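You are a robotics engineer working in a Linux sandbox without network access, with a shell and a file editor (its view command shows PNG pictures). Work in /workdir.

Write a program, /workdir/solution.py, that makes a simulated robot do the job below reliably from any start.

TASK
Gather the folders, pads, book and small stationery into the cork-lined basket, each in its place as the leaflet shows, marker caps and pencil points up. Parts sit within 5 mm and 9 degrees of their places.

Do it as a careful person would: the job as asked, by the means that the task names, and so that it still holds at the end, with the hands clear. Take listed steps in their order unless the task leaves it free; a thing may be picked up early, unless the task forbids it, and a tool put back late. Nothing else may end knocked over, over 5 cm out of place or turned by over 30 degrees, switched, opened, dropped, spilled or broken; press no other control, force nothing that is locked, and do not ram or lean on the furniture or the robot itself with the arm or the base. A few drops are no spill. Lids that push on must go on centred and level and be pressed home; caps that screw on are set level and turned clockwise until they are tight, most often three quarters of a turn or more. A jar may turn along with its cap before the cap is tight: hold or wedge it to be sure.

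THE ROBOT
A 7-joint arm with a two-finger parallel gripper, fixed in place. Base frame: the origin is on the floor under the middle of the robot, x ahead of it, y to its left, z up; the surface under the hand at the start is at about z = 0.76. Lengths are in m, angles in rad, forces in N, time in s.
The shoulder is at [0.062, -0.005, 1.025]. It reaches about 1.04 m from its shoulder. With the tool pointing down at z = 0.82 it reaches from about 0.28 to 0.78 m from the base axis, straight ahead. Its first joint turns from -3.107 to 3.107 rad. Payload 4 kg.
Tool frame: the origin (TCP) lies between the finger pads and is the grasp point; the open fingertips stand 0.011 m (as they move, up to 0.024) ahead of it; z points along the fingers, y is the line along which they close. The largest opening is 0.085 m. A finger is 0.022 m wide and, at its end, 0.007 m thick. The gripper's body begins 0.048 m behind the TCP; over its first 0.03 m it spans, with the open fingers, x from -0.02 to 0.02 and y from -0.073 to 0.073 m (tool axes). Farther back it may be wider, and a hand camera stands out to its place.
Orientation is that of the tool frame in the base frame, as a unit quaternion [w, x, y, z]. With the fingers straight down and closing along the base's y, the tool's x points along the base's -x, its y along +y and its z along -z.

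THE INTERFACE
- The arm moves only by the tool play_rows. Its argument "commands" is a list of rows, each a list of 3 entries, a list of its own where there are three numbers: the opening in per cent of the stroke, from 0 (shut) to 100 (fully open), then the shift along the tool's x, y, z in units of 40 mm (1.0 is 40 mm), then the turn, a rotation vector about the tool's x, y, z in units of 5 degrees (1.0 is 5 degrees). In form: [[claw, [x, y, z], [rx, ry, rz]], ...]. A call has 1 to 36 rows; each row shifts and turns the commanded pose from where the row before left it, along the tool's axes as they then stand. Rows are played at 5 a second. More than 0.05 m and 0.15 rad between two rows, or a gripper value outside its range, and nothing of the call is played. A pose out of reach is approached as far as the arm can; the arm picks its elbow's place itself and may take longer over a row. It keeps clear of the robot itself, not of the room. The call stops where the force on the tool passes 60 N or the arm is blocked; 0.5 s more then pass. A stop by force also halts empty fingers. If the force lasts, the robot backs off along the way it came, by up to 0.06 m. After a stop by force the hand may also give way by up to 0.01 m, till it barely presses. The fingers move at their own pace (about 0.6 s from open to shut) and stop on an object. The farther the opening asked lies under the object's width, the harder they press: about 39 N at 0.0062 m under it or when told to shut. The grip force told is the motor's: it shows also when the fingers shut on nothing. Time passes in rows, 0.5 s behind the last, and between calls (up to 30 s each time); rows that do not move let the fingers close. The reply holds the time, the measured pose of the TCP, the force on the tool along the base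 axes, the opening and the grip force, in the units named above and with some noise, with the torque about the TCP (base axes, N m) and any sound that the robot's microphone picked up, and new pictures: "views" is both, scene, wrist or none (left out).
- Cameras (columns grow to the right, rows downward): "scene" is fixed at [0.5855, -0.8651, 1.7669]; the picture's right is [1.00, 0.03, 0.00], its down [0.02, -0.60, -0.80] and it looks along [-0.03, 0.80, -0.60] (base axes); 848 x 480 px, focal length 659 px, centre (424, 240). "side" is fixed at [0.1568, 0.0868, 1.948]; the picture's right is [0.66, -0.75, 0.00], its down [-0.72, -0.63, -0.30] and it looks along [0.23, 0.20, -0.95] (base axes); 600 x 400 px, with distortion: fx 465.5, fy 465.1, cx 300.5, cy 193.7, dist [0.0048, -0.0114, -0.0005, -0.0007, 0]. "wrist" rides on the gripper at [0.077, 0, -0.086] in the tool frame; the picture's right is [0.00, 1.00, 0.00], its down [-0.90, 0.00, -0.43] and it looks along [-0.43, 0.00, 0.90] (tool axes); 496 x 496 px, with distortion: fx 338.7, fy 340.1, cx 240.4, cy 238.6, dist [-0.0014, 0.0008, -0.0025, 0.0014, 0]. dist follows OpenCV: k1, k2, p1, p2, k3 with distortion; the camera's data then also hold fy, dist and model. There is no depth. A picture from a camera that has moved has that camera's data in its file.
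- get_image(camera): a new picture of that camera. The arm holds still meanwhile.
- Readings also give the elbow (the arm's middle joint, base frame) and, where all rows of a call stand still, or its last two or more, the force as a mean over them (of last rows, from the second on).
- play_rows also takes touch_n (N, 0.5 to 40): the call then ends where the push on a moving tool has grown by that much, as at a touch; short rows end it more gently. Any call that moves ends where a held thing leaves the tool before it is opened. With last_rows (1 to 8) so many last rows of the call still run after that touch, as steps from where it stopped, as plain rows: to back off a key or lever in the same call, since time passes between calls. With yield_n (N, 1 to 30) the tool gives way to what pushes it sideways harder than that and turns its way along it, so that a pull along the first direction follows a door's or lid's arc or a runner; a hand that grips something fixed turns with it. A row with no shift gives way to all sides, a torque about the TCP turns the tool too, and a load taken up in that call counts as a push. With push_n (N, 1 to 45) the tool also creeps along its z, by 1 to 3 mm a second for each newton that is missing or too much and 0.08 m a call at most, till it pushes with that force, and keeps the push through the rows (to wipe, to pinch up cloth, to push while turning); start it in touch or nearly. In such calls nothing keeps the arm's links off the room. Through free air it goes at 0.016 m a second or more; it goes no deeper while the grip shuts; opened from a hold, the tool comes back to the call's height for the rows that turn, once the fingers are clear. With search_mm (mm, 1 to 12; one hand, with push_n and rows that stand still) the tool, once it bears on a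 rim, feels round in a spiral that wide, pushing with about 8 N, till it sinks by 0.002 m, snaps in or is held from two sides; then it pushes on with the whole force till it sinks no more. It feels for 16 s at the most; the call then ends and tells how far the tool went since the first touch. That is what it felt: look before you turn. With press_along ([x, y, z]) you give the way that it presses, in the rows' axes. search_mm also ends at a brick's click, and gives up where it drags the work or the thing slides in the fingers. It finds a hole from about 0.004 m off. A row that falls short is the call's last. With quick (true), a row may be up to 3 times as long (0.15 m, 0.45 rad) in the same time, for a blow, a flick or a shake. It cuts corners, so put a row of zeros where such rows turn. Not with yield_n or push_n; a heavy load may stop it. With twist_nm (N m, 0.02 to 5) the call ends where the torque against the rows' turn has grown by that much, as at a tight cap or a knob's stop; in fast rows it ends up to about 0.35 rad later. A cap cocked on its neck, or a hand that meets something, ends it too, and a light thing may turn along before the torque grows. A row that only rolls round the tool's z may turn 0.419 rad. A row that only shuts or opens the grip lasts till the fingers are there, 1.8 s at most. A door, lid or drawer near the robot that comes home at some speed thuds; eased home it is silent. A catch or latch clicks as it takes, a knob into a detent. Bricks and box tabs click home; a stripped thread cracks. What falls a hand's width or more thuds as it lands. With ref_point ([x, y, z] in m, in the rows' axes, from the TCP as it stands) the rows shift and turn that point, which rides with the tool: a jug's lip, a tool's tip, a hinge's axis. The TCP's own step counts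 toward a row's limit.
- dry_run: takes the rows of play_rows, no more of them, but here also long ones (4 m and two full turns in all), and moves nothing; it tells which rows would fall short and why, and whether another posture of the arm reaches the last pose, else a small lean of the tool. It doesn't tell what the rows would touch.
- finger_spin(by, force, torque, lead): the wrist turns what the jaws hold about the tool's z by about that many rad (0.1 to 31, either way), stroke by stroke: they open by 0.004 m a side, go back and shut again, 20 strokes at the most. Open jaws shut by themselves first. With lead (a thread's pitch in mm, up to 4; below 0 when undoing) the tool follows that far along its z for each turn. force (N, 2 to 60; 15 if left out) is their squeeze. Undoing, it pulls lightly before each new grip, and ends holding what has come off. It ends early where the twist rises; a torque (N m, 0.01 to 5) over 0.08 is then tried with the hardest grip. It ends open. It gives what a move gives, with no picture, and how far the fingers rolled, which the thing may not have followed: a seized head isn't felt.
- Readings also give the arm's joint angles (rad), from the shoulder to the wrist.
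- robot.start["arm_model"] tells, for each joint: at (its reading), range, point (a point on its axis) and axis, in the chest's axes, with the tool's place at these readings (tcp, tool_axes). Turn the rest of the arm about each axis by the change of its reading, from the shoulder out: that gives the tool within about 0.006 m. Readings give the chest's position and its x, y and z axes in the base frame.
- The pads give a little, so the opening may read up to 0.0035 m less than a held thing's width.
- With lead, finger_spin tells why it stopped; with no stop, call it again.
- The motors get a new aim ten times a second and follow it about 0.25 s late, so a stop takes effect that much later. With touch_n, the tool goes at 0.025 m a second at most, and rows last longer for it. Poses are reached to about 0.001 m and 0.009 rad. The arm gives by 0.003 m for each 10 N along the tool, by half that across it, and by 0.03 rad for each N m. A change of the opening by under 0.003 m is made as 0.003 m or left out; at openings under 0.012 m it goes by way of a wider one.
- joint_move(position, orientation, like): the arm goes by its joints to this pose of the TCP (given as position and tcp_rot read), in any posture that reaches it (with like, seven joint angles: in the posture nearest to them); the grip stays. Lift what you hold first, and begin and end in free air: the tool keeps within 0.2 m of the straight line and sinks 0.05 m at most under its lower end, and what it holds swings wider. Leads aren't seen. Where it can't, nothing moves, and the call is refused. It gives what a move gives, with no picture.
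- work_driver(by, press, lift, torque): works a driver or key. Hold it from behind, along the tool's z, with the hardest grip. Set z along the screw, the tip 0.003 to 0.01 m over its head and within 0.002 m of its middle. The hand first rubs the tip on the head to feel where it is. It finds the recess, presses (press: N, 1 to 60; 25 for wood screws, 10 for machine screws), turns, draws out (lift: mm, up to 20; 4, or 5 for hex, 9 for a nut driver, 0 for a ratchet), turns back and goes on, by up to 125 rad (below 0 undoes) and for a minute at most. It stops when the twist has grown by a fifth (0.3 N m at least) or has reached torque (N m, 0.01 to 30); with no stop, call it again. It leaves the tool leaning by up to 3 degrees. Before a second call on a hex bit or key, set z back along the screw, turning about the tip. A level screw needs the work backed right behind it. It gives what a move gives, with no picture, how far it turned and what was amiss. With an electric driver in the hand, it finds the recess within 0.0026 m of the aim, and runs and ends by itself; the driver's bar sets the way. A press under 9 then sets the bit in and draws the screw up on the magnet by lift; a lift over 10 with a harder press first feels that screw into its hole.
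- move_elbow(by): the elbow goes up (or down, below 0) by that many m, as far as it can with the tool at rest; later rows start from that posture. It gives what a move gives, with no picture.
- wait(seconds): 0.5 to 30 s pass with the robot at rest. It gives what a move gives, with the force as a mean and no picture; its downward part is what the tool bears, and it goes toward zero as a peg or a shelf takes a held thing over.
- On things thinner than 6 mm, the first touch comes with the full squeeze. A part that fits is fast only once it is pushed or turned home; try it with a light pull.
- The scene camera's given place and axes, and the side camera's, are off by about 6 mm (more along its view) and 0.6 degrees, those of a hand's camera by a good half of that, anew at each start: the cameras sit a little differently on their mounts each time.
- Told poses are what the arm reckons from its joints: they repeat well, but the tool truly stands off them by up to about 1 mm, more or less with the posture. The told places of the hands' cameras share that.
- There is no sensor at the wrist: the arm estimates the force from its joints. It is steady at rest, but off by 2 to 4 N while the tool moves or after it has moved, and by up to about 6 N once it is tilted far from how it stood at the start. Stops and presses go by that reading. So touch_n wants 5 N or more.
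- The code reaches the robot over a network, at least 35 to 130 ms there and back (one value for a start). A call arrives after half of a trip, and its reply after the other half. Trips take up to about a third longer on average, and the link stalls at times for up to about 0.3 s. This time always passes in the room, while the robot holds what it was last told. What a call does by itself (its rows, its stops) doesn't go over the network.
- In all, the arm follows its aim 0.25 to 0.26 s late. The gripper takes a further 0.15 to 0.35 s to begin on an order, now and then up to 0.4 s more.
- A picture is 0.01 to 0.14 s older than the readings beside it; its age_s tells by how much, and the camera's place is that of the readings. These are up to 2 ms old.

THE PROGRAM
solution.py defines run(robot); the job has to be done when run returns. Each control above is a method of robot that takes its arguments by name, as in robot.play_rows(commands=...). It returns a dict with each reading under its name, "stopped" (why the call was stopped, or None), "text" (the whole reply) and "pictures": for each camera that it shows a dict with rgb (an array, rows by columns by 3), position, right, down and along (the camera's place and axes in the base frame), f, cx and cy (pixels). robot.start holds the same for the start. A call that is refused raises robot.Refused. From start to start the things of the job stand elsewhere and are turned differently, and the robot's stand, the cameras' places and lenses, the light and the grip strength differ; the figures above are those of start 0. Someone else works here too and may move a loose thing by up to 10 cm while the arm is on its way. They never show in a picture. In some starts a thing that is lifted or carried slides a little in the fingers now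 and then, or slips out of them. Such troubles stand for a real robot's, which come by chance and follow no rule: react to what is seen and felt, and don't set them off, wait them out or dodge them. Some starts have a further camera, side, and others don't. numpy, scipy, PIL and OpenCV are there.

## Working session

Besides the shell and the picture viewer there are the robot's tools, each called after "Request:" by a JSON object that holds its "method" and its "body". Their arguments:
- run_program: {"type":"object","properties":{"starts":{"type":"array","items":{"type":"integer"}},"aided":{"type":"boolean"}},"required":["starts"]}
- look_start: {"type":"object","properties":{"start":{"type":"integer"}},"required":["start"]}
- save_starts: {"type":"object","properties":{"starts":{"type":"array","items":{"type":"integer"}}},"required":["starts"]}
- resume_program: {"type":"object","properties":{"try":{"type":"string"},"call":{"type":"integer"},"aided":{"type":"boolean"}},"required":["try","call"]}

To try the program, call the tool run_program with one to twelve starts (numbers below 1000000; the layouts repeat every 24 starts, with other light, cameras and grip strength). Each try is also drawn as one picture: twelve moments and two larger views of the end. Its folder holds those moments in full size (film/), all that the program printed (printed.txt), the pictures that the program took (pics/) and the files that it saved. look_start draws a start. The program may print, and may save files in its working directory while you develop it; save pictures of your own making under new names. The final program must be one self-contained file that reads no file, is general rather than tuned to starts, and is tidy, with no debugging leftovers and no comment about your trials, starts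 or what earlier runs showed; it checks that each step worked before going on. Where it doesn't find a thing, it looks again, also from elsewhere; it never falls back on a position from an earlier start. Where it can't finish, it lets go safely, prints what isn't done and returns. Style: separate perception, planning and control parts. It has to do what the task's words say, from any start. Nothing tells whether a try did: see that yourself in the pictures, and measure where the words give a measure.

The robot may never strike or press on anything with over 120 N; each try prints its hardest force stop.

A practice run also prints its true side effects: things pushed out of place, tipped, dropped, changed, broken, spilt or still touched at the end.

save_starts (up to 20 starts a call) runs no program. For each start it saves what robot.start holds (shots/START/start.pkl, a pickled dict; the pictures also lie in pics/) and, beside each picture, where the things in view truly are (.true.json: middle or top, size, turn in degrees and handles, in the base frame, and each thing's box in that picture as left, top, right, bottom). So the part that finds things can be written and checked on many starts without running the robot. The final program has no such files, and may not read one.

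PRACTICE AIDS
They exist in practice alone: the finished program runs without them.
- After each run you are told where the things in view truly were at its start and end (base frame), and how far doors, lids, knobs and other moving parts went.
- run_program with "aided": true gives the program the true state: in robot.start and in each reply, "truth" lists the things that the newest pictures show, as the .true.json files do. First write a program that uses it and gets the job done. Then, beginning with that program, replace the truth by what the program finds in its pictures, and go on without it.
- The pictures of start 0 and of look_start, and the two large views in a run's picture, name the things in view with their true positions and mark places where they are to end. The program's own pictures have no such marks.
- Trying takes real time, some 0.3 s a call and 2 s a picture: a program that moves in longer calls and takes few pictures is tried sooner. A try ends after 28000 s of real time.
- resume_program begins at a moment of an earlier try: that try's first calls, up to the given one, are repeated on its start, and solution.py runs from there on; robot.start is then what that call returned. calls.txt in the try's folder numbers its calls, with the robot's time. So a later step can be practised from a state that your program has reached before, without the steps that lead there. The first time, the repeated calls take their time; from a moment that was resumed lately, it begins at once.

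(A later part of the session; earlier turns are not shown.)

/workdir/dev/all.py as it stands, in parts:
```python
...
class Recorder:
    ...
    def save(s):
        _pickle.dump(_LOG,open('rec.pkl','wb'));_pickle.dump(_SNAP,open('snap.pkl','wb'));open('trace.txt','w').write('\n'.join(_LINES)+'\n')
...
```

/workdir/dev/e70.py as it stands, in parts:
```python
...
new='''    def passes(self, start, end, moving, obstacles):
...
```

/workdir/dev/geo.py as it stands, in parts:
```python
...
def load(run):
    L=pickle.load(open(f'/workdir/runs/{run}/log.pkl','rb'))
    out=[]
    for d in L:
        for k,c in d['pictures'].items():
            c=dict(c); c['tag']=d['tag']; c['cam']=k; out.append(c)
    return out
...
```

```bash
cd /workdir && cat dev/src/g_scout.py && cat dev/t83.py && ls runs/ | tail -30
```

```text
class Scout:
    """Goes looking for things and notes them in the scene."""

    SURVEY = [(-0.38, 0.02), (-0.12, -0.18), (0.17, -0.18), (0.44, -0.15), (0.38, 0.1)]  # in the basket's frame
    WIDER_SURVEY = [(-0.35, -0.2), (0.6, -0.05), (0.3, -0.3), (-0.45, 0.2), (0.05, 0.25), (0.0, -0.3)]
    ASIDE = [(0.06, 0.06, 0), (-0.06, -0.06, 0), (0.1, -0.1, 0), (-0.1, 0.1, 0)]

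    def __init__(self, pilot, scene):
        self.pilot, self.scene = pilot, scene

    def find_basket(self):
        for azimuth in np.array([20, -20, 55, 0, 40, -50, 85]) * DEG:
            centre = rot(Z * azimuth) @ X * 0.55 + Z * CORK_TOP
            views = self.pilot.view_of(centre, 0.5)
            found = search_basket(self.scene, views, centre, 0.25) if views else None
            if found and found.holds(0.75, 200) and self.calibrate(views, found.frame):
                return
        raise Trouble("the basket was not found")

    def calibrate(self, views, basket):
        """Learns the camera's mount and colour cast from views round the basket."""
        middle = basket[:3, 3]
        azimuth = np.arctan2(middle[1], middle[0])
        for roll in np.array([-90, 0, 90]) * DEG:
            tool = pose((*middle[:2], TABLE + 0.31), rot(Z * (azimuth + roll)) @ TOOL_DOWN)
            if any(self.pilot.ways(tool)):
                self.pilot.go(tool)
                views.append(self.pilot.look())
        views += self.pilot.view_of(middle, 0.4, azimuth + np.pi, 35)
        mount, found = calibrate(self.scene, views, basket)
        trace("calibrate", mount=np.r_[mount[:3, 3], rotvec(mount)] * 1000, fit=found)  #DEV
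        if found.holds(0.75):
            self.pilot.mount, self.pilot.gains = mount, colour_gains(views, found.frame)
            self.scene.at["basket"] = found.frame
        return found.holds(0.75)

    def survey(self, wanted):
        """Looks over the table, and farther afield if need be, until the wanted things are all found."""
        scene, views = self.scene, []
        for spots in [self.SURVEY] + [[spot] for spot in self.WIDER_SURVEY]:
            for spot in spots:
                views += self.pilot.view_of(carry(scene.at["basket"], (*spot, 0)), 0.45)
            wanted = [thing for thing in wanted if not (views and self.find(thing, views))]
            if not wanted:
                break
        return not wanted

    def find(self, thing, views):
        """Searches views of the table for a thing, and tells whether it was found."""
        scene, basket = self.scene, self.scene.at["basket"]
        if thing == "leaflet":
            found = search_leaflet(views, carry(basket, (0.35, 0.2, 0)), 0.25, yaws_from(basket, -50, 50, 3))
            good, parts = found.holds(0.55), []
        elif thing in FIXTURES:
            centre = carry(basket, X * (-0.36 if thing == "rack" else 0.34))
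            parts = [part for part in STEPS if part.holder == thing]
            found = search_holder(thing, parts, facing(views, centre), centre, 0.25, yaws_from(basket, 30, 150, 2))
            good = found.holds(0.4)
        else:
            found = search_part(scene, thing, views, carry(basket, (0.1, -0.1, 0)), 0.55)
            good, parts = found.holds(0.4, 40), []
        trace(_nm(thing), fit=found)  #DEV
        if good:
            scene.at.update({thing: found.frame} | {part: found.frame @ part.home for part in parts})
        return good

    def find_again(self, part):
        """Looks for a part round where it was last known: in its pocket, in its holder, then anywhere."""
        scene = self.scene
        spots = carry(scene.at["basket"], [(*spot, 0) for spot in self.SURVEY + self.WIDER_SURVEY])
        if part in scene.at:
            centre = carry(scene.at[part], part.middle)
            if np.linalg.norm((centre - scene.seat(part)[:3, 3])[:2]) < 0.025 and self.inspect(part):
                scene.placed.add(part)
                return
            if self.look_round(part, centre, self.ASIDE):
                return
            spots = sorted(spots, key=lambda spot: np.linalg.norm(spot - centre))
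        if part.kind == "flat":
            found = part in scene.at and self.find_fallen(part)
        else:
            found = part.kind == "small" and self.survey([part])
            found = found or any(self.look_round(part, spot, self.ASIDE[:2]) for spot in spots)
        if not found:
            raise Lost("it was not found")

    def find_fallen(self, part):
        """Looks for a folder or pad from high up, then from nearer. Tells whether it was found."""
        scene = self.scene
        for distance, support in ((0.5, 0.35), (0.38, 0.45)):
            centre = carry(scene.at[part], part.middle)
            views = [view for aside in self.ASIDE for view in self.pilot.view_of(centre + aside, distance)]
            found = search_fallen(scene, part, views) if views else best_of([])
            trace("fallen", fit=found, was=scene.at[part])  #DEV
            if not found.holds(support, 60):
                return False
            scene.at[part] = found.frame
        return True

    def look_round(self, part, centre, asides):
        """Takes more and more views about a point till the part is found, and tells whether it was."""
        views = []
        for aside in asides:
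            views += self.pilot.view_of(centre + aside, 0.36)
            if len(views) > 1 and (self.find_in_holder(part, views) or self.find_loose(part, views, centre)):
                return True
        return False

    def find_in_holder(self, part, views):
        scene, holder = self.scene, self.scene.holder(part)
        if holder is None:
            return False
        frame, members = scene.at[holder], scene.members(holder)
        found = search_holder(holder, members, views, frame[:3, 3], 0.15, yaws_from(frame, -50, 50, 2))
        trace(holder, fit=found, was=frame)  #DEV
        if found.holds(0.38, 50) and found.support > fit_holder(holder, members, views, [frame]).support + 0.12:
            scene.move(holder, found.frame)
        leans = (0, 2, -2, 4, -4) if holder == "rack" else (0,)
        found = best_of(track_part(scene, part, views, X * lean * DEG) for lean in leans)
        trace(part.name, fit=found, was=scene.at[part])  #DEV
        if found.holds(0.45):
            scene.at[part] = found.frame
        return found.holds(0.45)

    def find_loose(self, part, views, centre):
        for view in views:
            view.leave_out(self.scene.doubles(part))
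        found = search_dropped(self.scene, part, views, centre)
        trace(part.name, fit=found, was=self.scene.at.get(part))  #DEV
        if found.holds(0.5, 40):
            self.scene.at[part] = found.frame
        return found.holds(0.5, 40)

    def orient(self, part):
        """Looks at a stapler from the side, where hinge and jaw differ most. Tells whether it was seen."""
        scene, frame, views, found = self.scene, self.scene.at[part], [], None
        outer = np.sign(frame[:3, 1] @ (frame - scene.at["basket"])[:3, 3])
        for side, aside in itertools.product((outer, -outer), (0, 40)):
            views += self.pilot.view_of(carry(frame, part.middle), 0.24, yaw_of(frame) + side * (90 + aside) * DEG, 45)
            if views:
                other, found = sorted((track_part(scene, part, views, Z * spin) for spin in (0, np.pi)), key=Fit.merit)
                trace("orient", fit=found, other=other.support, was=frame)  #DEV
                if found.count >= 40 and (found.support < 0.3 or found.support > other.support + 0.15):
                    break
        if found and found.holds(0.5):
            scene.at[part] = found.frame
        return found is None or found.holds(0.5)

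    def sees_basket(self):
        """Tells whether the basket is about where it was, for all that the camera shows from here."""
        scene = self.scene
        found = track_basket(scene, [self.pilot.look()])
        trace("basket", fit=found, was=scene.at["basket"])  #DEV
        if found.count < 100:
            return True
        if found.support < 0.45 or max(np.divide(gap(found.frame, scene.at["basket"]), (4 * MM, 1.5 * DEG))) > 1:
            return False
        scene.move("basket", between(scene.at["basket"], found.frame, found.count / (found.count + 900)))
        return True

    def find_basket_again(self):
        """Looks for the basket round where it was, and returns how far it has moved."""
        scene, basket, views = self.scene, self.scene.at["basket"], []
        for aside in ((0.06, -0.08, 0), (-0.06, -0.08, 0), (0.15, 0, 0), (-0.15, 0, 0)):
            views += self.pilot.view_of(carry(basket, aside), 0.48)
            if len(views) > 1:
                found = search_basket(scene, views, basket[:3, 3], 0.15, yaws_from(basket, -50, 50, 2))
                trace("basket", fit=found, was=basket)  #DEV
                if found.holds(0.7, 80):
                    scene.move("basket", shifted(found.frame, Z * (basket[2, 3] - found.frame[2, 3])))
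                    return gap(basket, scene.at["basket"])[0]
        raise Trouble("the basket was not found again")

    def view_from_front(self, target, distance, aside, tilt):
        return self.pilot.view_of(target, distance, yaw_of(self.scene.at["basket"]) + (90 + aside) * DEG, -tilt)

    def overview(self):
        points = carry(self.scene.at["basket"], [(x, -0.02, 0.06) for x in (-0.07, 0.07)])
        return [view for point in points for view in self.view_from_front(point, 0.34, 0, 10)]

    def inspect(self, part):
        """Looks closely at a part's pocket, and tells whether the part is in it."""
        scene, views = self.scene, []
        top = carry(scene.seat(part), Z * part.size[2])
        for aside, tilt in ((35, 20), (-35, 20), (0, 0)):
            views += self.view_from_front(top, 0.26, aside, tilt)
            if len(views) > 1:
                found = track_seated(scene, part, views)
                trace("inspect", fit=found, part=part.name, lean=scene.at["basket"][:3, :3].T @ scene.lean(part, found.frame) * 1000)  #DEV
                if shows_seated(part, found):
                    aslant = part in PENCILS or scene.leans(part, found.frame)
                    scene.at[part] = found.frame if aslant else scene.seat(part)
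                    return True
        return False


from env import *
R=Run('032_start65')
for n in range(137,147):
    nm,k,o=R.log[n]
    if 'joint angles' in o and nm!='get_image': print(n,nm,np.round(o['joint angles'],2),np.round(o['position'],3),round(o['grip_width'],4),np.round(o['wrist_force'],1),o['text'][:0] if n<145 else o['text'][:330])
k=Kinematics(R.log[0][2]);print([np.round(j['range'],2) for j in R.log[0][2]['arm_model']['joints']])
for s in (61,68,64):
    R=Run(f'032_start{s}');L=open(R.d+'/trace.txt').read().split('\n')
    n=int(next(l for l in L if 'stand it up' in l).split()[0]);P=R.planner(n);sc=P.scene;part=R.part(n);k=P.kinematics
    frame=sc.at[part]=R.fits(n)['fallen'][0];sc.placed.discard(part);fs=list(P.footings(part));print(s,'in basket',(inverse(sc.at['basket'])@frame)[:3,3],(inverse(sc.at['basket'])@frame)[:3,2],len(fs))
    if not fs: continue
    standing=fs[0];boxes=ROOM+sc.boxes();wo=ROOM+sc.boxes([part])
    for side in (1,-1):
        plan=next(P.plans(part,standing,[g for g in grasps(part) if side*g.tool[0,0]>0],seatings(part)),None);print(side,plan and plan.cost)
        if not plan: continue
        rows=[]
        for r in rightings(part,plan.grasp):
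            backs=[frame@r.take@pose(-Z*b) for b in (STAND_OFF,.045,.02,0)];hand=hand_boxes(r.opening)
            g=[Boxes(hand).gap_to(Boxes(boxes),b) for b in backs];rows.append((min(g),r,backs[int(np.argmin(g))],backs))
        rows.sort(key=lambda x:-x[0]);print('  free takes',sum(r[0]>.002 for r in rows),'reachable',sum(r[0]>.002 and k.posture(r[3][0]) is not None for r in rows))
        good=[r for r in rows if r[0]>-.006 and k.posture(r[3][0]) is not None]
        for g,r,b,backs in (good or rows)[:5]:
            stops=r.swing(frame,standing)+list(standing@r.slide);h2=hand_boxes(plan.grasp.ajar)
            g2=[Boxes(h2).gap_to(Boxes(wo),s) for s in stops]
            j=k.posture(backs[0]);ok=[j is not None]
            for q in backs+stops: j=P.follow([q],j);ok.append(j is not None)
            print('  ',worst(hand_boxes(r.opening),boxes,b),'tip',(r.slide[0]@pose(Z*.024))[[0,2],3].round(3),'appr',r.slide[0][[0,2],2].round(2),'open %.0f'%(r.opening*1000),'|',int(np.argmin(g2)),worst(h2,wo,stops[int(np.argmin(g2))]),'reach',sum(ok),len(ok))
030_start66
030_start67
030_start68
030_start69
030_start70
030_start71
031_start132
031_start133
031_start134
031_start135
031_start136
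031_start137
031_start138
031_start139
031_start140
031_start141
031_start142
031_start143
032_start132
032_start137
032_start60
032_start61
032_start62
032_start63
032_start64
032_start65
032_start66
032_start67
032_start68
032_start69
```

```bash
cd /workdir && grep -n "class Righting" -A75 dev/src/e_planning.py && grep -n "def footings" -A75 dev/src/e_planning.py
```

```text
71:class Righting:
72-    """How the fingers get hold of a fallen folder or pad and on to a grasp; the tool's poses are in its frame."""
73-
74-    take: np.ndarray
75-    opening: float
76-    slide: list  # from the hold by which it is stood up to the grasp
77-    cost: float
78-
79-    def swing(self, fallen, standing):
80-        """The tool's poses as it turns the part up, with the foot just off the ground, and loses its slant."""
81-        return [shifted(between(fallen, standing, share), Z * 4 * MM)
82-                @ between(self.take, self.slide[0], min(1, share / 0.7)) for share in np.linspace(0.1, 1, 10)]
83-
84-
85-def by_cost(options):
86-    return sorted(options, key=lambda option: option.cost)
87-
88-
89-def cheapest(options, extra_cost):
90-    """The best of the options once each one's extra cost is added; None if that is infinite for all."""
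91-    best, bound = None, np.inf
92-    for option in by_cost(options):
93-        if option.cost >= bound:
94-            break
95-        cost = option.cost + extra_cost(option)
96-        if cost < bound:
97-            best, bound = replace(option, cost=cost), cost
98-    return best
99-
100-
101-def tipped(towards, degrees, start=-Z):
102-    return start * np.cos(degrees * DEG) + towards * np.sin(degrees * DEG)
103-
104-
105-def make_grasp(tip, approach, camera_side, width, cost):
106-    """The grasp with the fingertips at a point, pointing one way, with the camera towards the given side."""
107-    across = unit(camera_side - approach * (approach @ camera_side))
108-    axes = np.array([across, np.cross(approach, across), approach]).T
109-    return Grasp(pose(tip - approach * fingertip(width), axes), width, cost)
110-
111-
112-def top_grasp(part, side, tilt, bite, width, cost, offset=0.0):
113-    approach = tipped(side, tilt)
114-    return make_grasp(X * offset + Z * (part.size[2] - bite / 2) + approach * bite / 2, approach, side, width, cost)
115-
116-
117-def flat_grasps(part):
118-    """By the top edge, if possible above the centre of mass, where gravity does not turn the part."""
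119-    options = itertools.product((1, -1), range(-50, 51, 10), (0.024, 0.018, 0.013), (0, 0.04, -0.04, 0.08, -0.08))
120-    for side, tilt, bite, offset in options:
121-        if abs(offset) < part.size[0] / 2 - 0.012:
122-            cost = abs(tilt - 5) / 15 + (0.024 - bite) * 300 + (side < 0) + abs(offset) * 100
123-            yield top_grasp(part, side * X, tilt, bite, part.size[1], cost, offset)
124-
125-
126-def sighting_grasps(part, grasp):
127-    """Grasps on a flat part that the hand can slide to from this one, with the camera out beyond the part's end."""
128-    side, end = np.sign(grasp.tool[0, 0]), part.size[0] / 2
129-    for tilt, bite in itertools.product(range(-30, 21, 10), (0.024, 0.018, 0.013)):
130-        centred = top_grasp(part, side * X, tilt, bite, grasp.width, abs(tilt) / 15 + (0.024 - bite) * 200)
131-        offset = side * (end + 0.03) - (centred.tool @ CAMERA_MOUNT)[0, 3]
132-        if abs(offset) < end - 0.024:
133-            yield replace(centred, tool=shifted(centred.tool, X * offset))
134-
135-
136-def rightings(part, grasp):
137-    """Holds on the top or a side edge. The hand may come at a slant to the part, with one finger under its edge."""
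138-    side, end = np.sign(grasp.tool[0, 0]), part.size[0] / 2 - 0.022
139-    places = [(0, 0.022), *itertools.product((end, -end), (0.015, 0.022, 0.05, 0.08, 0.11, 0.13))]
140-    contact = pose(Z * (fingertip(grasp.width) - 0.01))
141-    for (x, depth), tilt in itertools.product(places, range(-105, 106, 15)):
142-        tip = X * x + Z * (part.size[2] - depth)
143-        hold = make_grasp(tip, tipped(side * X, tilt), tipped(Z, tilt, side * X), grasp.width, 0).tool
144-        slide = [hold, shifted(hold, Z * (depth - 0.022)), shifted(grasp.tool, X * (x - grasp.tool[0, 3])), grasp.tool]
145-        for slant in np.array([0, 12, -12, 24, -24, 34, -34]) * DEG:
146-            cost = abs(slant) * 5 + abs(depth - 0.022) * 30 + abs(tilt) / 90 + abs(x) * 20
361:    def footings(self, part):
362-        """Poses at which a fallen folder or pad can stand close to where its foot is, the nearest first."""
363-        scene, frame = self.scene, self.scene.at[part]
364-        if frame[2, 2] > np.cos(6 * DEG):
365-            yield squared(frame)
366-            return
367-        obstacles, body = self.obstacles(without=[part]), Boxes(part.bodies)
368-        slots = [inverse(slot) for other in RACKED for slot in (scene.at["rack"] @ other.home, scene.seat(other))]
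369-        shifts = sorted(itertools.product((0, 20, -20, 40, -40), range(-80, 81, 4), [0]), key=np.linalg.norm)
370-        for shift, level in itertools.product(shifts, LEVELS):
371-            standing = upright(*frame[:2, 3], level, yaw_of(frame)) @ pose(np.array(shift) * MM)
372-            feet = carry(standing, [(side * part.size[0] / 4, aside, 0) for side in (-1, 1) for aside in (-0.01, 0.01)])
373-            borne = obstacles.distances(feet).min(1).max() < MM
374-            if borne and body.gap_to(obstacles, shifted(standing, Z * HOVER)) > 7 * MM:
375-                if all(np.abs(carry(slot, feet)[:, 1]).max() > 0.022 for slot in slots):
376-                    yield standing
377-
378-    def choose_righting(self, part, tool, joints, opening):
379-        """For a fallen folder or pad: where to stand it, how to do that, and the plan from there."""
380-        frame, obstacles, all_things = self.scene.at[part], self.obstacles(without=[part]), self.obstacles()
381-
382-        def cost(righting, standing, grasp):
383-            backs = [frame @ righting.take @ pose(-Z * back) for back in (STAND_OFF, 0.045, 0.02, 0)]
384-            hand = Boxes(hand_boxes(righting.opening))
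385-            if any(hand.gap_to(all_things, back) < 2 * MM for back in backs[::-1]):
386-                return np.inf
387-            slide = [step for ends in itertools.pairwise(righting.slide) for step in subdivide(*ends, 0.03, 0.25)]
388-            tools = [*backs, *righting.swing(frame, standing), *standing @ slide]
389-            total = self.station_cost(tools, Boxes(hand_boxes(grasp.ajar)), obstacles)
390-            open_way = total < np.inf and any(self.routes(tool, joints, backs[0], (opening, righting.opening)))
391-            return total if open_way else np.inf
392-
393-        for standing in itertools.islice(self.footings(part), 0, 18, 6):
394-            found = []
395-            for side in (1, -1):
396-                candidates = [grasp for grasp in grasps(part) if side * grasp.tool[0, 0] > 0]
397-                plan = next(self.plans(part, standing, candidates, seatings(part)), None)
398-                righting = plan and cheapest(rightings(part, plan.grasp), lambda way: cost(way, standing, plan.grasp))
399-                found += [(standing, righting, plan)] if righting else []
400-            if found:
401-                return min(found, key=lambda way: way[1].cost + way[2].cost)
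402-        return None, None, None
403-
404-    def hover(self, spot, hold, lowered=0.0):
405-        """The tool's pose with the held part over a spot."""
406-        return self.scene.at["basket"] @ spot.raised(spot.rise - lowered) @ inverse(hold)
407-
408-    def standing(self, part, grasp):
409-        """A pose on the cork before its slot at which a held flat part can stand, and a sighting grasp there."""
410-        hand, obstacles = Boxes(hand_boxes(grasp.ajar)), self.obstacles(without=[part])
411-        slots = [other.mouth for other in STEPS if other.kind == "flat" and other.mouth[1] <= part.mouth[1]]
412-        for _, middle, _, breadth in slots:
413-            frame = self.scene.at["basket"] @ pose((part.mouth[0], middle - breadth / 2 - 8 * MM, 0))
414-            if Boxes(part.bodies).gap_to(obstacles, shifted(frame, Z * HOVER)) < MM:
415-                break
416-            tools = [shifted(frame @ grasp.tool, Z * 2 * HOVER), frame @ grasp.tool]
417-            sighting = cheapest(sighting_grasps(part, grasp),
418-                                lambda other: self.station_cost(tools + [frame @ other.tool], hand, obstacles))
419-            if sighting:
420-                return frame, sighting
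421-        return None, None
422-
423-    def nudge(self, part, attempt):
424-        """The tool's pose with one fingertip on a leaning part's top, and the shifts from there that set it upright.
425-
426-        A flat part is first tipped farther, till its foot slides to the slot's other wall; against that it stands best.
427-        Each attempt touches it at another point, so that one that failed is not repeated.
428-        """
429-        seat, frame = self.scene.seat(part), self.scene.at[part]
430-        lean, top, offsets = self.scene.lean(part, frame), carry(frame, Z * part.size[2]), [0]
431-        if part.kind == "flat":
432-            top += seat[:3, 0] * 0.015 * np.sin(2 * attempt)
433-            play = part.mouth[3] - part.size[1]
434-            offsets = [max(np.linalg.norm(lean), play * (part.size[2] / part.depth - 0.8)), -play / 2 - 1.5 * MM]
435-        drags = [unit(lean) * offset - lean for offset in offsets]
436-        options = []
```

```bash
cd /workdir && sed -i "/arm_model'\]\['joints'\]/d" dev/t83.py && cd dev && timeout 200 python3 t83.py 2>&1 | tail -50
```

```text
position: [0.1746, 0.6697, 0.9908]
tcp_rot: [-0.243, 0.749, 0.433, 0.439]
wrist_force: [-0.7, -5.7, 7.8]
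moment: [-0.26, -0.8, -0.11]
grip_width: 0.0096
grip_force: 22.5
joint angles: [0.941, 0.965, -1.211, 1.803, -1.018, -1.288, 1.257]
elbow: [0.27, 0.271, 1.2689]
joints allow a turn about the tool's z of: [5.934, -
61 in basket [0.0018 0.0773 0.005 ] [-0.0044 -0.9998  0.0204] 40
1 1.391736107124855
  free takes 5 reachable 2
   5.8 pad/rim tip [-0.131  0.21 ] appr [ 0.5  -0.87] open 47 | 0 24.4 pad/rim reach 10 19
   2.6 palm/glue stick tip [0.131 0.21 ] appr [-0.5  -0.87] open 47 | 0 21.4 finger/glue stick reach 19 19
   0.8 pad/rim tip [-0.131  0.21 ] appr [ 0.71 -0.71] open 47 | 0 23.7 pad/rim reach 10 19
   0.1 pad/rim tip [0.131 0.203] appr [-0.5  -0.87] open 47 | 0 17.9 finger/glue stick reach 19 19
   -0.5 pad/rim tip [-0.131  0.21 ] appr [ 0.5  -0.87] open 38 | 0 24.6 pad/rim reach 2 19
-1 2.359945812721752
  free takes 5 reachable 2
   5.8 pad/rim tip [-0.131  0.21 ] appr [ 0.5  -0.87] open 47 | 0 24.4 pad/rim reach 14 19
   2.6 palm/glue stick tip [0.131 0.21 ] appr [-0.5  -0.87] open 47 | 0 21.4 finger/glue stick reach 9 19
   0.8 pad/rim tip [-0.131  0.21 ] appr [ 0.71 -0.71] open 47 | 0 23.7 pad/rim reach 11 19
   0.1 pad/rim tip [0.131 0.203] appr [-0.5  -0.87] open 47 | 0 17.9 finger/glue stick reach 9 19
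   -0.5 pad/rim tip [-0.131  0.21 ] appr [ 0.5  -0.87] open 38 | 0 24.6 pad/rim reach 2 19
68 in basket [-0.0797  0.0229  0.0054] [ 0.0071 -0.9995  0.032 ] 65
1 3.164208536908116
  free takes 35 reachable 27
   11.3 finger/yellow steno pad tip [-0.051  0.199] appr [ 0.5  -0.87] open 49 | 0 30.0 / reach 10 19
   10.8 finger/yellow steno pad tip [-0.051  0.199] appr [ 0.97 -0.26] open 49 | 2 -19.5 wrist/blue steno pad reach 8 19
   10.5 finger/yellow steno pad tip [-0.051  0.199] appr [ 0.71 -0.71] open 49 | 0 30.0 / reach 10 19
   10.3 finger/yellow steno pad tip [-0.051  0.199] appr [ 0.87 -0.5 ] open 49 | 0 30.0 / reach 7 19
   9.2 finger/yellow steno pad tip [-0.051  0.199] appr [ 0.5  -0.87] open 40 | 0 30.0 / reach 10 19
-1 4.1584757106241685
  free takes 28 reachable 22
   11.3 finger/yellow steno pad tip [-0.051  0.199] appr [ 0.5  -0.87] open 49 | 0 30.0 / reach 14 19
   10.5 finger/yellow steno pad tip [-0.051  0.199] appr [ 0.71 -0.71] open 49 | 0 30.0 / reach 12 19
   10.3 finger/yellow steno pad tip [-0.051  0.199] appr [ 0.87 -0.5 ] open 49 | 4 3.8 camera/blue steno pad reach 7 19
   9.2 finger/yellow steno pad tip [-0.051  0.199] appr [ 0.5  -0.87] open 40 | 0 30.0 / reach 13 19
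   9.0 finger/yellow steno pad tip [-0.051  0.192] appr [ 0.5  -0.87] open 49 | 0 30.0 / reach 14 19
64 in basket [-0.4093  0.0634  0.015 ] [-0.8845 -0.3458 -0.3131] 68
1 3.1378601873668615
  free takes 0 reachable 0
   -2.5 pad/table tip [-0.051  0.134] appr [ 1. -0.] open 49 | 10 -31.3 palm/black notebook reach 14 19
   -4.2 pad/table tip [-0.051  0.134] appr [ 0.97 -0.26] open 49 | 10 -31.3 palm/black notebook reach 14 19
   -5.1 palm/rack tip [-0.051  0.134] appr [ 1. -0.] open 40 | 10 -31.3 palm/black notebook reach 19 19
-1 5.107104419601204
  free takes 0 reachable 0
   -2.5 pad/table tip [-0.051  0.134] appr [ 1. -0.] open 49 | 10 -31.3 palm/black notebook reach 19 19
   -4.2 pad/table tip [-0.051  0.134] appr [ 0.97 -0.26] open 49 | 10 -31.3 palm/black notebook reach 19 19
   -5.1 palm/rack tip [-0.051  0.134] appr [ 1. -0.] open 40 | 10 -31.3 palm/black notebook reach 14 19
```

```bash
cd /workdir && ls runs/031_start134 && cat runs/031_start134/printed.txt | head; wc -l runs/031_start134/calls.txt; ls runs/031_start134/pics | wc -l; tail -150 runs/031_start134/calls.txt | cut -c1-110 | awk '{print}' | head -10; sed -n 1,200p dev/src/d3_scene.py | grep -n "def track_seated" -A40; grep -n "def shows_seated" -A12 dev/src/*.py
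```

```text
calls.txt
film
film.png
pics
printed.txt
solution.py
Not done: the left pencil (it was not found).
756 runs/031_start134/calls.txt
428
607 1445.6 s get_image
608 1447.8 s joint_move
609 1449.8 s joint_move
610 1449.8 s get_image
611 1451.7 s joint_move
612 1451.8 s get_image
613 1454.2 s joint_move
614 1456.1 s joint_move
615 1456.2 s get_image
616 1458.0 s joint_move
dev/src/d3_scene.py:278:def shows_seated(part, fit):
dev/src/d3_scene.py-279-    """An empty pocket lends the outline of a small part more support than that of a slender one."""
dev/src/d3_scene.py-280-    return fit.holds(0.6 if part.kind == "small" else 0.42)
dev/src/d3_scene.py-281-
dev/src/d3_scene.py-282-
dev/src/d3_scene.py-283-def slide_of(part, view, frame):
dev/src/d3_scene.py-284-    """How far a folder or pad that stands on the cork is from this pose, along its width, seen from over its end.
dev/src/d3_scene.py-285-
dev/src/d3_scene.py-286-    A pad's foot shows against the cork. The papers in a folder look dark grey from above and pale from the end.
dev/src/d3_scene.py-287-    """
dev/src/d3_scene.py-288-    end, outward = np.sign(carry(inverse(frame), view.eye)[0]), np.arange(-45, 30, 0.25) * MM
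dev/src/d3_scene.py-289-    width, middle, height = part.size[0], 0, 0
dev/src/d3_scene.py-290-    if part in FOLDERS:
```

```bash
cd /workdir && python3 - <<'E'
import json,glob,numpy as np
fs=sorted(glob.glob('runs/031_start134/pics/*.json'))
print(fs[:3])
for f in fs:
    d=json.load(open(f))
    if 'position' in d: 
        n=f.split('/')[-1]
        if int(n[:3])>135: print(n[:3],np.round(d['position'],2),np.round(d['along'],2),end=' | ')
E
echo; sed -n 255,281p dev/src/d3_scene.py; grep -n "^STEPS" -B3 -A6 dev/src/c2_things.py
```

```text
['runs/031_start134/pics/000_scene.json', 'runs/031_start134/pics/000_side.json', 'runs/031_start134/pics/000_wrist.json']
138 [0.53 0.39 1.15] [-0.18  0.2  -0.96] | 142 [0.28 0.59 1.12] [-0.33 -0.28 -0.9 ] | 144 [0.28 0.59 1.08] [-0.33 -0.28 -0.9 ] | 153 [0.6  0.21 1.22] [-0.3   0.3  -0.91] | 155 [0.64 0.24 1.11] [-0.3  0.3 -0.9] | 161 [0.64 0.24 1.12] [-0.3   0.31 -0.9 ] | 166 [0.41 0.64 1.13] [-0.2  -0.17 -0.96] | 168 [0.41 0.64 1.09] [-0.2  -0.17 -0.96] | 177 [0.44 0.29 1.27] [-0.18  0.19 -0.96] | 180 [0.52 0.36 1.12] [-0.18  0.19 -0.96] | 185 [0.51 0.37 1.13] [-0.18  0.19 -0.96] | 191 [0.37 0.34 0.92] [-0.53  0.63 -0.57] | 193 [0.36 0.36 0.89] [-0.54  0.62 -0.57] | 197 [0.33 0.53 1.18] [-0.   -0.01 -1.  ] | 199 [0.21 0.41 1.18] [ 0.   -0.01 -1.  ] | 202 [0.37 0.35 0.92] [-0.53  0.62 -0.58] | 205 [0.36 0.36 0.89] [-0.51  0.64 -0.57] | 213 [0.43 0.23 0.98] [ 0.58  0.58 -0.57] | 216 [0.43 0.23 0.92] [ 0.58  0.58 -0.56] | 221 [0.41 0.21 0.92] [ 0.59  0.58 -0.57] | 228 [0.44 0.61 1.1 ] [-0.33 -0.28 -0.9 ] | 230 [0.44 0.61 1.06] [-0.33 -0.28 -0.9 ] | 239 [0.46 0.3  1.24] [-0.3  0.3 -0.9] | 241 [0.49 0.34 1.09] [-0.3   0.31 -0.9 ] | 246 [0.49 0.34 1.1 ] [-0.3   0.31 -0.9 ] | 251 [0.58 0.2  1.21] [ 0.06  0.34 -0.94] | 255 [0.5  0.28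 1.21] [ 0.33  0.06 -0.94] | 261 [0.81 0.21 0.96] [-0.33 -0.28 -0.9 ] | 263 [0.81 0.21 0.92] [-0.32 -0.28 -0.9 ] | 273 [0.53 0.17 1.19] [ 0.45  0.78 -0.43] | 276 [0.53 0.17 1.01] [ 0.46  0.78 -0.43] | 281 [0.5  0.12 0.96] [ 0.45  0.78 -0.43] | 290 [0.84 0.17 0.95] [-0.22 -0.4  -0.89] | 292 [0.85 0.17 0.91] [-0.22 -0.4  -0.89] | 300 [0.56 0.11 1.16] [-0.    0.9  -0.43] | 303 [0.61 0.13 1.01] [ 0.    0.9  -0.43] | 308 [0.61 0.07 0.96] [ 0.01  0.91 -0.42] | 314 [0.82 0.2  0.96] [-0.22 -0.4  -0.89] | 317 [0.82 0.2  0.92] [-0.22 -0.4  -0.89] | 328 [0.43 0.28 1.28] [ 0.87 -0.23 -0.43] | 331 [0.43 0.28 0.99] [ 0.87 -0.24 -0.43] | 336 [0.38 0.29 0.96] [ 0.87 -0.24 -0.43] | 345 [0.85 0.16 0.95] [-0.12 -0.52 -0.85] | 347 [0.86 0.15 0.91] [-0.12 -0.52 -0.85] | 357 [0.51 0.13 1.17] [ 0.45  0.78 -0.43] | 360 [0.51 0.14 0.99] [ 0.45  0.78 -0.43] | 365 [0.48 0.09 0.96] [ 0.46  0.78 -0.43] | 373 [0.78 0.24 0.96] [-0.32 -0.28 -0.9 ] | 375 [0.78 0.24 0.92] [-0.33 -0.28 -0.9 ] | 384 [0.58 0.09 1.17] [ 0.    0.9  -0.43] | 386 [0.58 0.1  0.99] [-0.    0.9  -0.43] | 391 [0.58 0.04 0.94] [ 0.    0.9  -0.43] | 398 [0.31 0.08 0.94] [ 0.11  0.7  -0.71] | 401 [0.26 0.24 0.96] [ 0.44  0.04 -0.9 ] | 403 [0.26 0.25 0.92] [ 0.44  0.05 -0.9 ] | 410 [0.37 0.32 0.98] [ 0.37 -0.24 -0.9 ] | 412 [0.41 0.35 0.95] [ 0.37 -0.24 -0.9 ] | 418 [0.41 0.34 0.99] [ 0.37 -0.24 -0.9 ] | 423 [ 0.72 -0.1   0.94] [-0.45  0.54 -0.71] | 426 [0.67 0.08 0.96] [-0.33 -0.28 -0.9 ] | 428 [0.67 0.09 0.92] [-0.33 -0.28 -0.9 ] | 436 [0.43 0.29 1.06] [-0.11  0.5  -0.86] | 438 [0.43 0.29 0.95] [-0.1   0.5  -0.86] | 443 [0.42 0.28 0.99] [-0.1   0.5  -0.86] | 446 [0.45 0.24 0.97] [-0.13 -0.41 -0.9 ] | 448 [0.45 0.25 0.93] [-0.13 -0.41 -0.9 ] | 455 [0.34 0.37 0.98] [ 0.3  -0.31 -0.9 ] | 457 [0.34 0.37 0.96] [ 0.31 -0.31 -0.9 ] | 463 [0.34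 0.37 0.99] [ 0.3  -0.31 -0.9 ] | 469 [ 0.66 -0.    0.96] [ 0.16 -0.4  -0.9 ] | 471 [ 0.65 -0.    0.92] [ 0.17 -0.4  -0.9 ] | 479 [0.27 0.37 1.07] [ 0.3 -0.3 -0.9] | 481 [0.3  0.41 0.96] [ 0.3  -0.31 -0.9 ] | 486 [0.3  0.41 0.99] [ 0.31 -0.3  -0.9 ] | 490 [0.57 0.09 1.01] [-0.28 -0.33 -0.9 ] | 492 [0.57 0.09 0.96] [-0.28 -0.33 -0.9 ] | 500 [0.53 0.1  1.02] [ 0.11  0.41 -0.9 ] | 502 [0.53 0.1  1.  ] [ 0.11  0.41 -0.9 ] | 507 [0.53 0.1  1.01] [ 0.11  0.42 -0.9 ] | 512 [0.73 0.06 0.97] [-0.31 -0.3  -0.9 ] | 514 [0.73 0.06 0.93] [-0.31 -0.3  -0.9 ] | 522 [0.51 0.25 1.03] [-0.3  -0.31 -0.9 ] | 524 [0.55 0.28 0.96] [-0.3 -0.3 -0.9] | 529 [0.56 0.28 1.  ] [-0.31 -0.3  -0.9 ] | 534 [ 0.78 -0.02  0.96] [ 0.07 -0.44 -0.89] | 536 [ 0.78 -0.02  0.92] [ 0.07 -0.44 -0.89] | 543 [0.35 0.3  1.01] [ 0.3  -0.31 -0.9 ] | 545 [0.39 0.33 0.95] [ 0.31 -0.31 -0.9 ] | 551 [0.39 0.33 0.99] [ 0.3 -0.3 -0.9] | 554 [0.41 0.32 1.21] [ 0.12  0.12 -0.99] | 556 [0.51 0.23 1.21] [ 0.12  0.12 -0.99] | 558 [0.56 0.17 1.19] [ 0.06  0.33 -0.94] | 562 [0.49 0.24 1.19] [ 0.33  0.06 -0.94] | 577 [0.56 0.17 1.19] [ 0.06  0.33 -0.94] | 581 [0.49 0.24 1.19] [ 0.34  0.06 -0.94] | 584 [0.58 0.25 1.21] [-0. -0. -1.] | 586 [0.59 0.14 1.19] [ 0.06  0.33 -0.94] | 590 [0.52 0.21 1.19] [ 0.34  0.06 -0.94] | 601 [0.59 0.14 1.19] [ 0.06  0.33 -0.94] | 606 [0.52 0.21 1.19] [ 0.33  0.06 -0.94] | 618 [0.59 0.14 1.19] [ 0.06  0.34 -0.94] | 622 [0.52 0.21 1.19] [ 0.34  0.05 -0.94] | 626 [0.56 0.17 1.19] [ 0.06  0.33 -0.94] | 631 [0.49 0.24 1.19] [ 0.33  0.05 -0.94] | 634 [0.58 0.26 1.21] [-0.01 -0.   -1.  ] | 636 [0.64 0.32 1.22] [ 0. -0. -1.] | 638 [0.52 0.2  1.22] [ 0.  0. -1.] | 640 [0.68 0.16 1.22] [-0. -0. -1.] | 642 [0.48 0.36 1.22] [ 0. -0. -1.] | 644 [0.57 0.14 1.18] [-0.  0. -1.] | 646 [0.45 0.02 1.18] [-0.   -0.01 -1.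  ] | 649 [0.73 0.49 1.17] [ 0.17  0.11 -0.98] | 651 [0.67 0.41 1.18] [ 0.01  0.   -1.  ] | 654 [0.36 0.35 1.18] [ 0. -0. -1.] | 656 [0.24 0.23 1.18] [-0. -0. -1.] | 659 [0.84 0.18 1.17] [ 0.2   0.04 -0.98] | 661 [0.79 0.07 1.18] [ 0. -0. -1.] | 664 [0.36 0.18 1.18] [-0.   -0.01 -1.  ] | 666 [0.24 0.06 1.25] [-0. -0. -1.] | 669 [ 0.58 -0.03  1.18] [-0.   -0.01 -1.  ] | 671 [ 0.46 -0.15  1.18] [ 0. -0. -1.] | 674 [ 0.78 -0.03  1.18] [ 0. -0. -1.] | 676 [ 0.66 -0.15  1.18] [-0. -0. -1.] | 679 [0.32 0.67 1.18] [-0. -0. -1.] | 681 [0.2  0.55 1.18] [ 0. -0. -1.] | 684 [0.19 0.5  1.18] [ 0. -0. -1.] | 687 [0.07 0.38 1.18] [ 0. -0. -1.] | 690 [ 0.89 -0.06  1.17] [ 0.21 -0.02 -0.98] | 692 [ 0.84 -0.19  1.18] [-0. -0. -1.] | 695 [0.37 0.78 1.17] [ 0.09  0.19 -0.98] | 697 [0.28 0.73 1.18] [ 0. -0. -1.] | 700 [0.41 0.32 1.21] [ 0.13  0.12 -0.99] | 702 [0.51 0.22 1.21] [ 0.12  0.12 -0.99] | 705 [0.32 0.67 1.18] [-0. -0. -1.] | 707 [0.2  0.55 1.18] [-0. -0. -1.] | 709 [0.36 0.35 1.18] [-0. -0. -1.] | 711 [0.24 0.23 1.18] [ 0. -0. -1.] | 713 [0.57 0.14 1.18] [-0. -0. -1.] | 715 [0.45 0.02 1.18] [-0. -0. -1.] | 718 [ 0.78 -0.03  1.18] [-0. -0. -1.] | 720 [ 0.66 -0.15  1.18] [ 0.   -0.01 -1.  ] | 722 [0.84 0.18 1.17] [ 0.2   0.04 -0.98] | 724 [0.8  0.07 1.18] [-0. -0. -1.] | 727 [0.19 0.5  1.18] [ 0.   -0.01 -1.  ] | 730 [0.07 0.38 1.18] [ 0.  0. -1.] | 734 [ 0.89 -0.06  1.17] [ 0.21 -0.02 -0.98] | 736 [ 0.84 -0.19  1.18] [ 0.  0. -1.] | 739 [ 0.58 -0.03  1.18] [ 0.   -0.01 -1.  ] | 741 [ 0.46 -0.15  1.18] [ 0. -0. -1.] | 744 [0.37 0.78 1.17] [ 0.09  0.19 -0.98] | 746 [0.28 0.73 1.18] [ 0. -0. -1.] | 748 [0.73 0.49 1.17] [ 0.17  0.12 -0.98] | 750 [0.67 0.41 1.18] [ 0. -0. -1.] | 753 [0.36 0.18 1.18] [-0. -0. -1.] | 755 [0.24 0.06 1.25] [-0. -0. -1.] | 757 [0.41 0.32 1.21] [ 0.12  0.12 -0.99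] | 759 [0.51 0.22 1.21] [ 0.12  0.11 -0.99] | 762 [0.32 0.67 1.18] [ 0.   -0.01 -1.  ] | 764 [0.2  0.55 1.18] [-0. -0. -1.] | 766 [0.36 0.35 1.18] [ 0. -0. -1.] | 768 [0.24 0.23 1.18] [-0. -0. -1.] | 770 [0.57 0.14 1.18] [-0.01 -0.   -1.  ] | 772 [0.45 0.02 1.18] [-0. -0. -1.] | 775 [ 0.78 -0.03  1.18] [-0. -0. -1.] | 777 [ 0.66 -0.15  1.18] [-0.   -0.01 -1.  ] | 779 [0.84 0.18 1.17] [ 0.2   0.04 -0.98] | 781 [0.8  0.07 1.18] [ 0. -0. -1.] | 784 [0.19 0.5  1.18] [-0. -0. -1.] | 787 [0.07 0.38 1.18] [-0. -0. -1.] | 791 [ 0.89 -0.06  1.17] [ 0.2  -0.01 -0.98] | 793 [ 0.84 -0.19  1.18] [ 0. -0. -1.] | 796 [ 0.58 -0.03  1.18] [ 0. -0. -1.] | 798 [ 0.46 -0.15  1.18] [ 0. -0. -1.] | 801 [0.37 0.78 1.17] [ 0.09  0.19 -0.98] | 803 [0.28 0.73 1.18] [-0.  0. -1.] | 805 [0.73 0.49 1.17] [ 0.17  0.12 -0.98] | 807 [0.67 0.41 1.18] [ 0. -0. -1.] | 810 [0.36 0.18 1.18] [ 0. -0. -1.] | 812 [0.24 0.06 1.25] [ 0. -0. -1.] | 814 [0.41 0.32 1.21] [ 0.12  0.12 -0.99] | 816 [0.51 0.22 1.21] [ 0.12  0.12 -0.99] | 818 [0.52 0.33 1.32] [ 0.   -0.01 -1.  ] | 
    elif frame[2, 2] < 0.9:
        freedom, pivot = ON_TABLE, pose(part.middle, frame[:3, :3].T)
    else:
        freedom = (0.005, 0.005, 0.0003, 1e-4, 1e-4, 0.1 if part.turns else 1e-4)
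    return fit_shape(part.shape, frame, views, freedom, scene.hiders([part]), (14, 7, 3, 2), pivot, 0.3)


def track_seated(scene, part, views):
    """The pose of a part in its pocket, where a slender one may lean."""
    pivot, leans = pose(Z * part.depth / 2), [0 * Z]
    freedom = (0.0015, 0.0015, 0.0005, 0.01, 0.01, 0.03 if part.turns else 1e-4)
    if part.kind == "flat":
        leans += [X * lean * DEG for lean in (-4, -2, 2, 4)]
        freedom = (0.0015, 0.0007, 0.0003, 0.03, 0.002, 0.01)
    elif part.kind == "pen":
        leans += [rot(Z * heading * DEG) @ X * 4 * DEG for heading in range(0, 360, 45)]
        freedom = (0.001, 0.001, 0.0003, 0.03, 0.03, 1e-4)
    guesses = [scene.seat(part) @ pivot @ turn(lean) @ inverse(pivot) for lean in leans]
    hiders = scene.hiders([part])
    fits = [fit_shape(part.shape, guess, views, freedom, hiders, (10, 5, 2), pivot, 0.3) for guess in guesses]
    return best_of(fit for fit in fits if np.linalg.norm(scene.lean(part, fit.frame)) < 0.02)


def shows_seated(part, fit):
    """An empty pocket lends the outline of a small part more support than that of a slender one."""
    return fit.holds(0.6 if part.kind == "small" else 0.42)

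119-    return Part(name, size, Shape(block(colour, size[0], size[1], (0, size[2]))), mouth, 14.5, "small", turns=turns)
120-
121-
122:STEPS = [  # in the leaflet's order
123-    folder("manila folder", "manila", 103.2, -4),
124-    folder("payroll folder", "dull teal", 78.2, 38),
125-    pad("blue steno pad", "sky", (146, 8, 214), (80, 52.2, 151.6, 11.5), (-80, -87.5)),
126-    pad("yellow steno pad", "yellow", (146, 8, 214), (-80, 52.2, 151.6, 11.5), (80, -46)),
127-    pad("black notebook", "black", (142, 8, 195), (80, 25.2, 147.7, 11.6), (-80, -46)),
128-    pad("red notebook", "red", (142, 8, 195), (-80, 25.2, 147.7, 11.6), (79.3, -88.3)),
```

View /workdir/runs/031_start134/film.png

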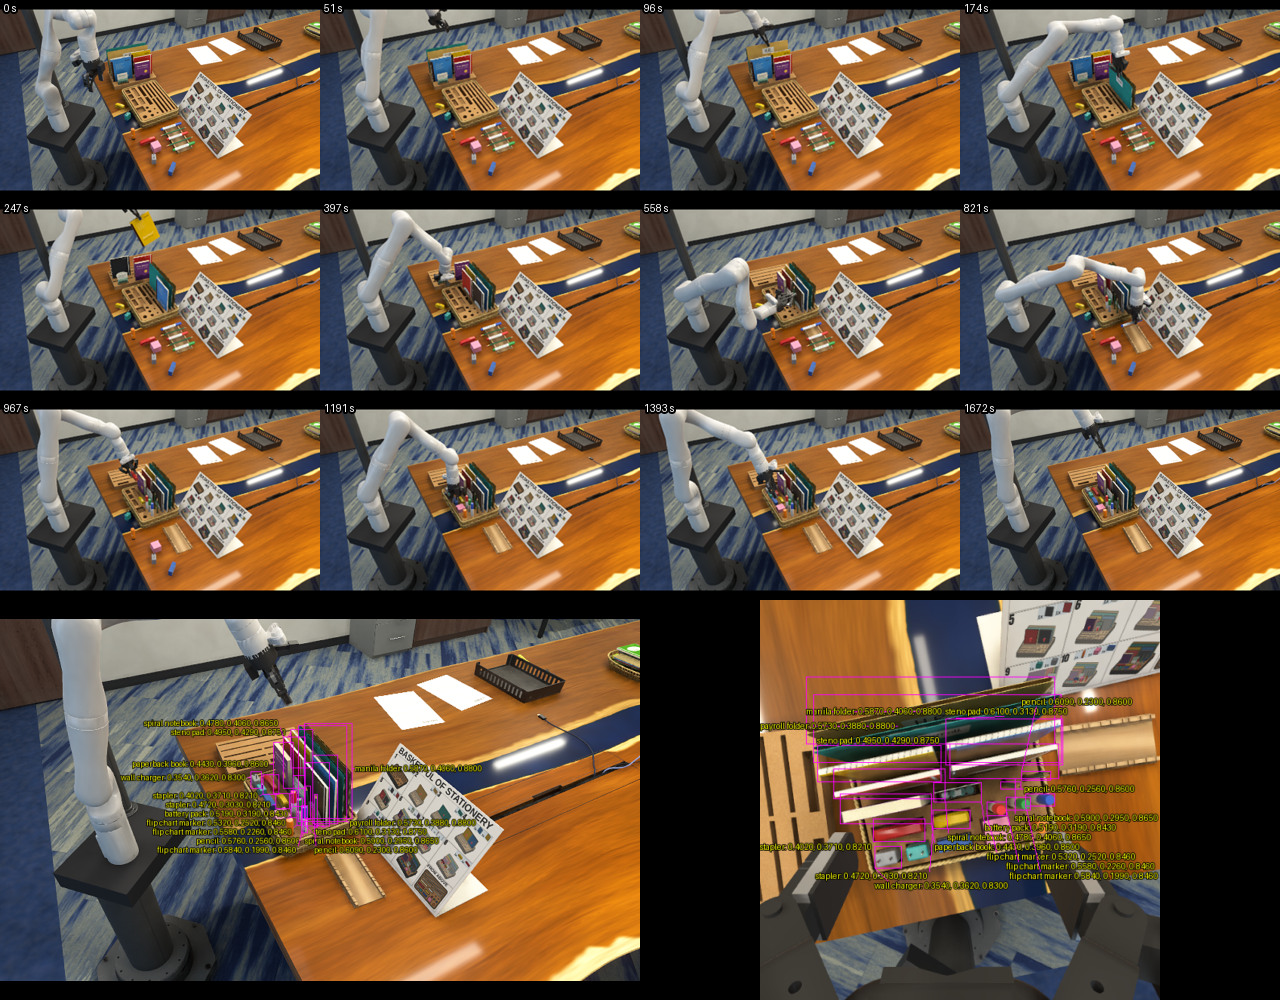

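```bash
cd /workdir && sed -n 1,60p dev/env.py; python3 - <<'E'
from PIL import Image
import glob
fs=[glob.glob(f'runs/031_start134/pics/{n}_*.png')[0] for n in (558,562,577,581,584,626)]
W=Image.new('RGB',(1500,1000))
for i,f in enumerate(fs):
    im=Image.open(f).crop((115,115,365,365)).resize((500,500),Image.LANCZOS);W.paste(im,((i%3)*500,(i//3)*500))
W.save('/tmp/p.png')
E
grep -n "pencil" dev/src/c2_things.py; grep -n "def leans" -B8 -A12 dev/src/d3_scene.py
```

```text
import sys,pickle,json,time; sys.path.insert(0,'/workdir/dev')
import build; build.load_all(globals())
from geo import load,bgr,start
from mont import mont
np.set_printoptions(suppress=True,precision=4,linewidth=170)
def rec(run): return pickle.load(open(f'/workdir/runs/{run}/rec.pkl','rb'))
def campose(c): return pose(c['position'],Rotation.from_matrix(np.array([c['right'],c['down'],c['along']]).T).as_matrix())
def toolpose(o):
    w,x,y,z=o['tcp_rot'];return pose(o['position'],Rotation.from_quat([x,y,z,w]).as_matrix())
def pics(run):
    out=[];last=None
    for n,k,o in rec(run):
        if 'position' in o: last=o
        if n!='start' and 'wrist' in (o.get('pictures') or {}): out.append((o['pictures']['wrist'],last))
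    return out
PART={p.name:p for p in STEPS}
def overlay(v,items,k=2,hiders=(),box=None,edges=True):
    im=cv2.resize(np.uint8(255*np.clip(v.rgb[:,:,::-1]/255,0,1)**0.8),None,fx=k,fy=k,interpolation=cv2.INTER_CUBIC)
    for sh,fr in items:
        o=visible_outline(v,sh,fr,hiders)
        if not len(o.points): continue
        for x,y in v.project(carry(fr,o.points)): cv2.circle(im,(int(round((x+.5)*k-.5)),int(round((y+.5)*k-.5))),1,(255,0,255),-1)
    if box is not None:
        x,y=np.clip(v.project(np.array(box[0])),box[1],496-box[1]).astype(int)*k;r=box[1]*k;im=im[y-r:y+r,x-r:x+r]
    return im
def truth(run):
    t=rec(run)[0][2]['truth']; return t['things'] if isinstance(t,dict) else t
def worst(hand,boxes,tool):
    r=[(Boxes([h]).gap_to(Boxes([b]),tool),h.name,b.name) for b in boxes if Boxes(hand).gap_to(Boxes([b]),tool)<0.03 for h in hand]
    g=min(r) if r else (.03,'','');return '%.1f %s/%s'%(g[0]*1000,g[1],g[2])
def scene_upto(s,name):
    S=pickle.load(open('/workdir/dev/scenes.pkl','rb'));k=Kinematics(start(s));sc=Scene();sc.at={PART.get(n,n):f for n,f in S[s].items()};P=Planner(k,sc);P.surveyed=True
    for p in STEPS:
        if p.name==name: return k,sc,P,p
        sc.at[p]=sc.seat(p);sc.placed.add(p)
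import glob,os
def rundir(r): return sorted(glob.glob(f'/workdir/runs/{r}*'))[0] if not os.path.isdir(f'/workdir/runs/{r}') else f'/workdir/runs/{r}'
class Run:
    def __init__(s,r):
        s.d=rundir(r);s.log=pickle.load(open(s.d+'/rec.pkl','rb'));s.snap=pickle.load(open(s.d+'/snap.pkl','rb'));s.marks=sorted(k for k in s.snap if isinstance(k,int))
    def state(s,n): return s.snap[max([m for m in s.marks if m<n] or s.marks[:1])]
    def part(s,n): return PART.get(s.state(n)['label'][5:])
    def scene(s,n):
        st=s.state(n);sc=Scene();sc.at={PART.get(k,k):v for k,v in st['at'].items()};sc.placed={PART[k] for k in st['placed']};return sc
    def reading(s,n): return next(o for _,_,o in s.log[n::-1] if 'grip_width' in o)
    def picture(s,n,cam='wrist'):
        p=dict(s.log[n][2]['pictures'][cam]);p['rgb']=cv2.imdecode(p['rgb'],1);return p
    def view(s,n):
        st=s.state(n) if s.marks else dict(mount=np.eye(4),gains=(1,1,1));return View(s.picture(n),s.reading(n)['grip_width'],st['mount'],st['gains'])
    def fits(s,n): return {k[1]:v for k,v in s.snap.items() if isinstance(k,tuple) and k[0]==n}
    def shots(s): return [i for i,(n,k,o) in enumerate(s.log) if n=='get_image' and 'wrist' in o['pictures']]
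    def planner(s,n):  # ground set below
        P=Planner(Kinematics(s.log[0][2]),s.scene(n));P.scene.ground=Delaunay([f[:2,3] for f in s.snap[s.marks[0]]["at"].values()]);return P
def things(o):
    t=o.get('truth') or [];return t['things'] if isinstance(t,dict) else t
def nearest(o,point):
    T=things(o)
    return min(T,key=lambda t:np.linalg.norm(np.array(t['centre'])-point)) if T else None
83:def pencil(name, u, place):
131:    pencil("left pencil", 98.1, 40),
132:    pencil("right pencil", 138.1, -40),
155:PENCILS = [part for part in PENS if part.name.endswith("pencil")]
25-        self.placed.add(part)
26-
27-    def lean(self, part, frame):
28-        """How far the top of a part at this pose is from over its pocket; along a slot does not count."""
29-        seat = self.seat(part)
30-        offset = carry(inverse(seat) @ frame, Z * part.size[2])
31-        return seat[:3, :3] @ (offset * [part.kind != "flat", 1, 0])
32-
33:    def leans(self, part, frame, strictness=1.0):
34-        return np.linalg.norm(self.lean(part, frame)) > MOST_LEAN.get(part.kind, np.inf) * strictness
35-
36-    def move(self, thing, frame):
37-        """Notes a thing's new pose; what stands in it goes along."""
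38-        for part in self.members(thing):
39-            self.at[part] = frame @ inverse(self.at[thing]) @ self.at[part]
40-        self.at[thing] = frame
41-
42-    def members(self, fixture):
43-        if fixture == "basket":
44-            return [part for part in STEPS if part in self.placed]
45-        return [part for part in STEPS if self.holder(part) == fixture]
```

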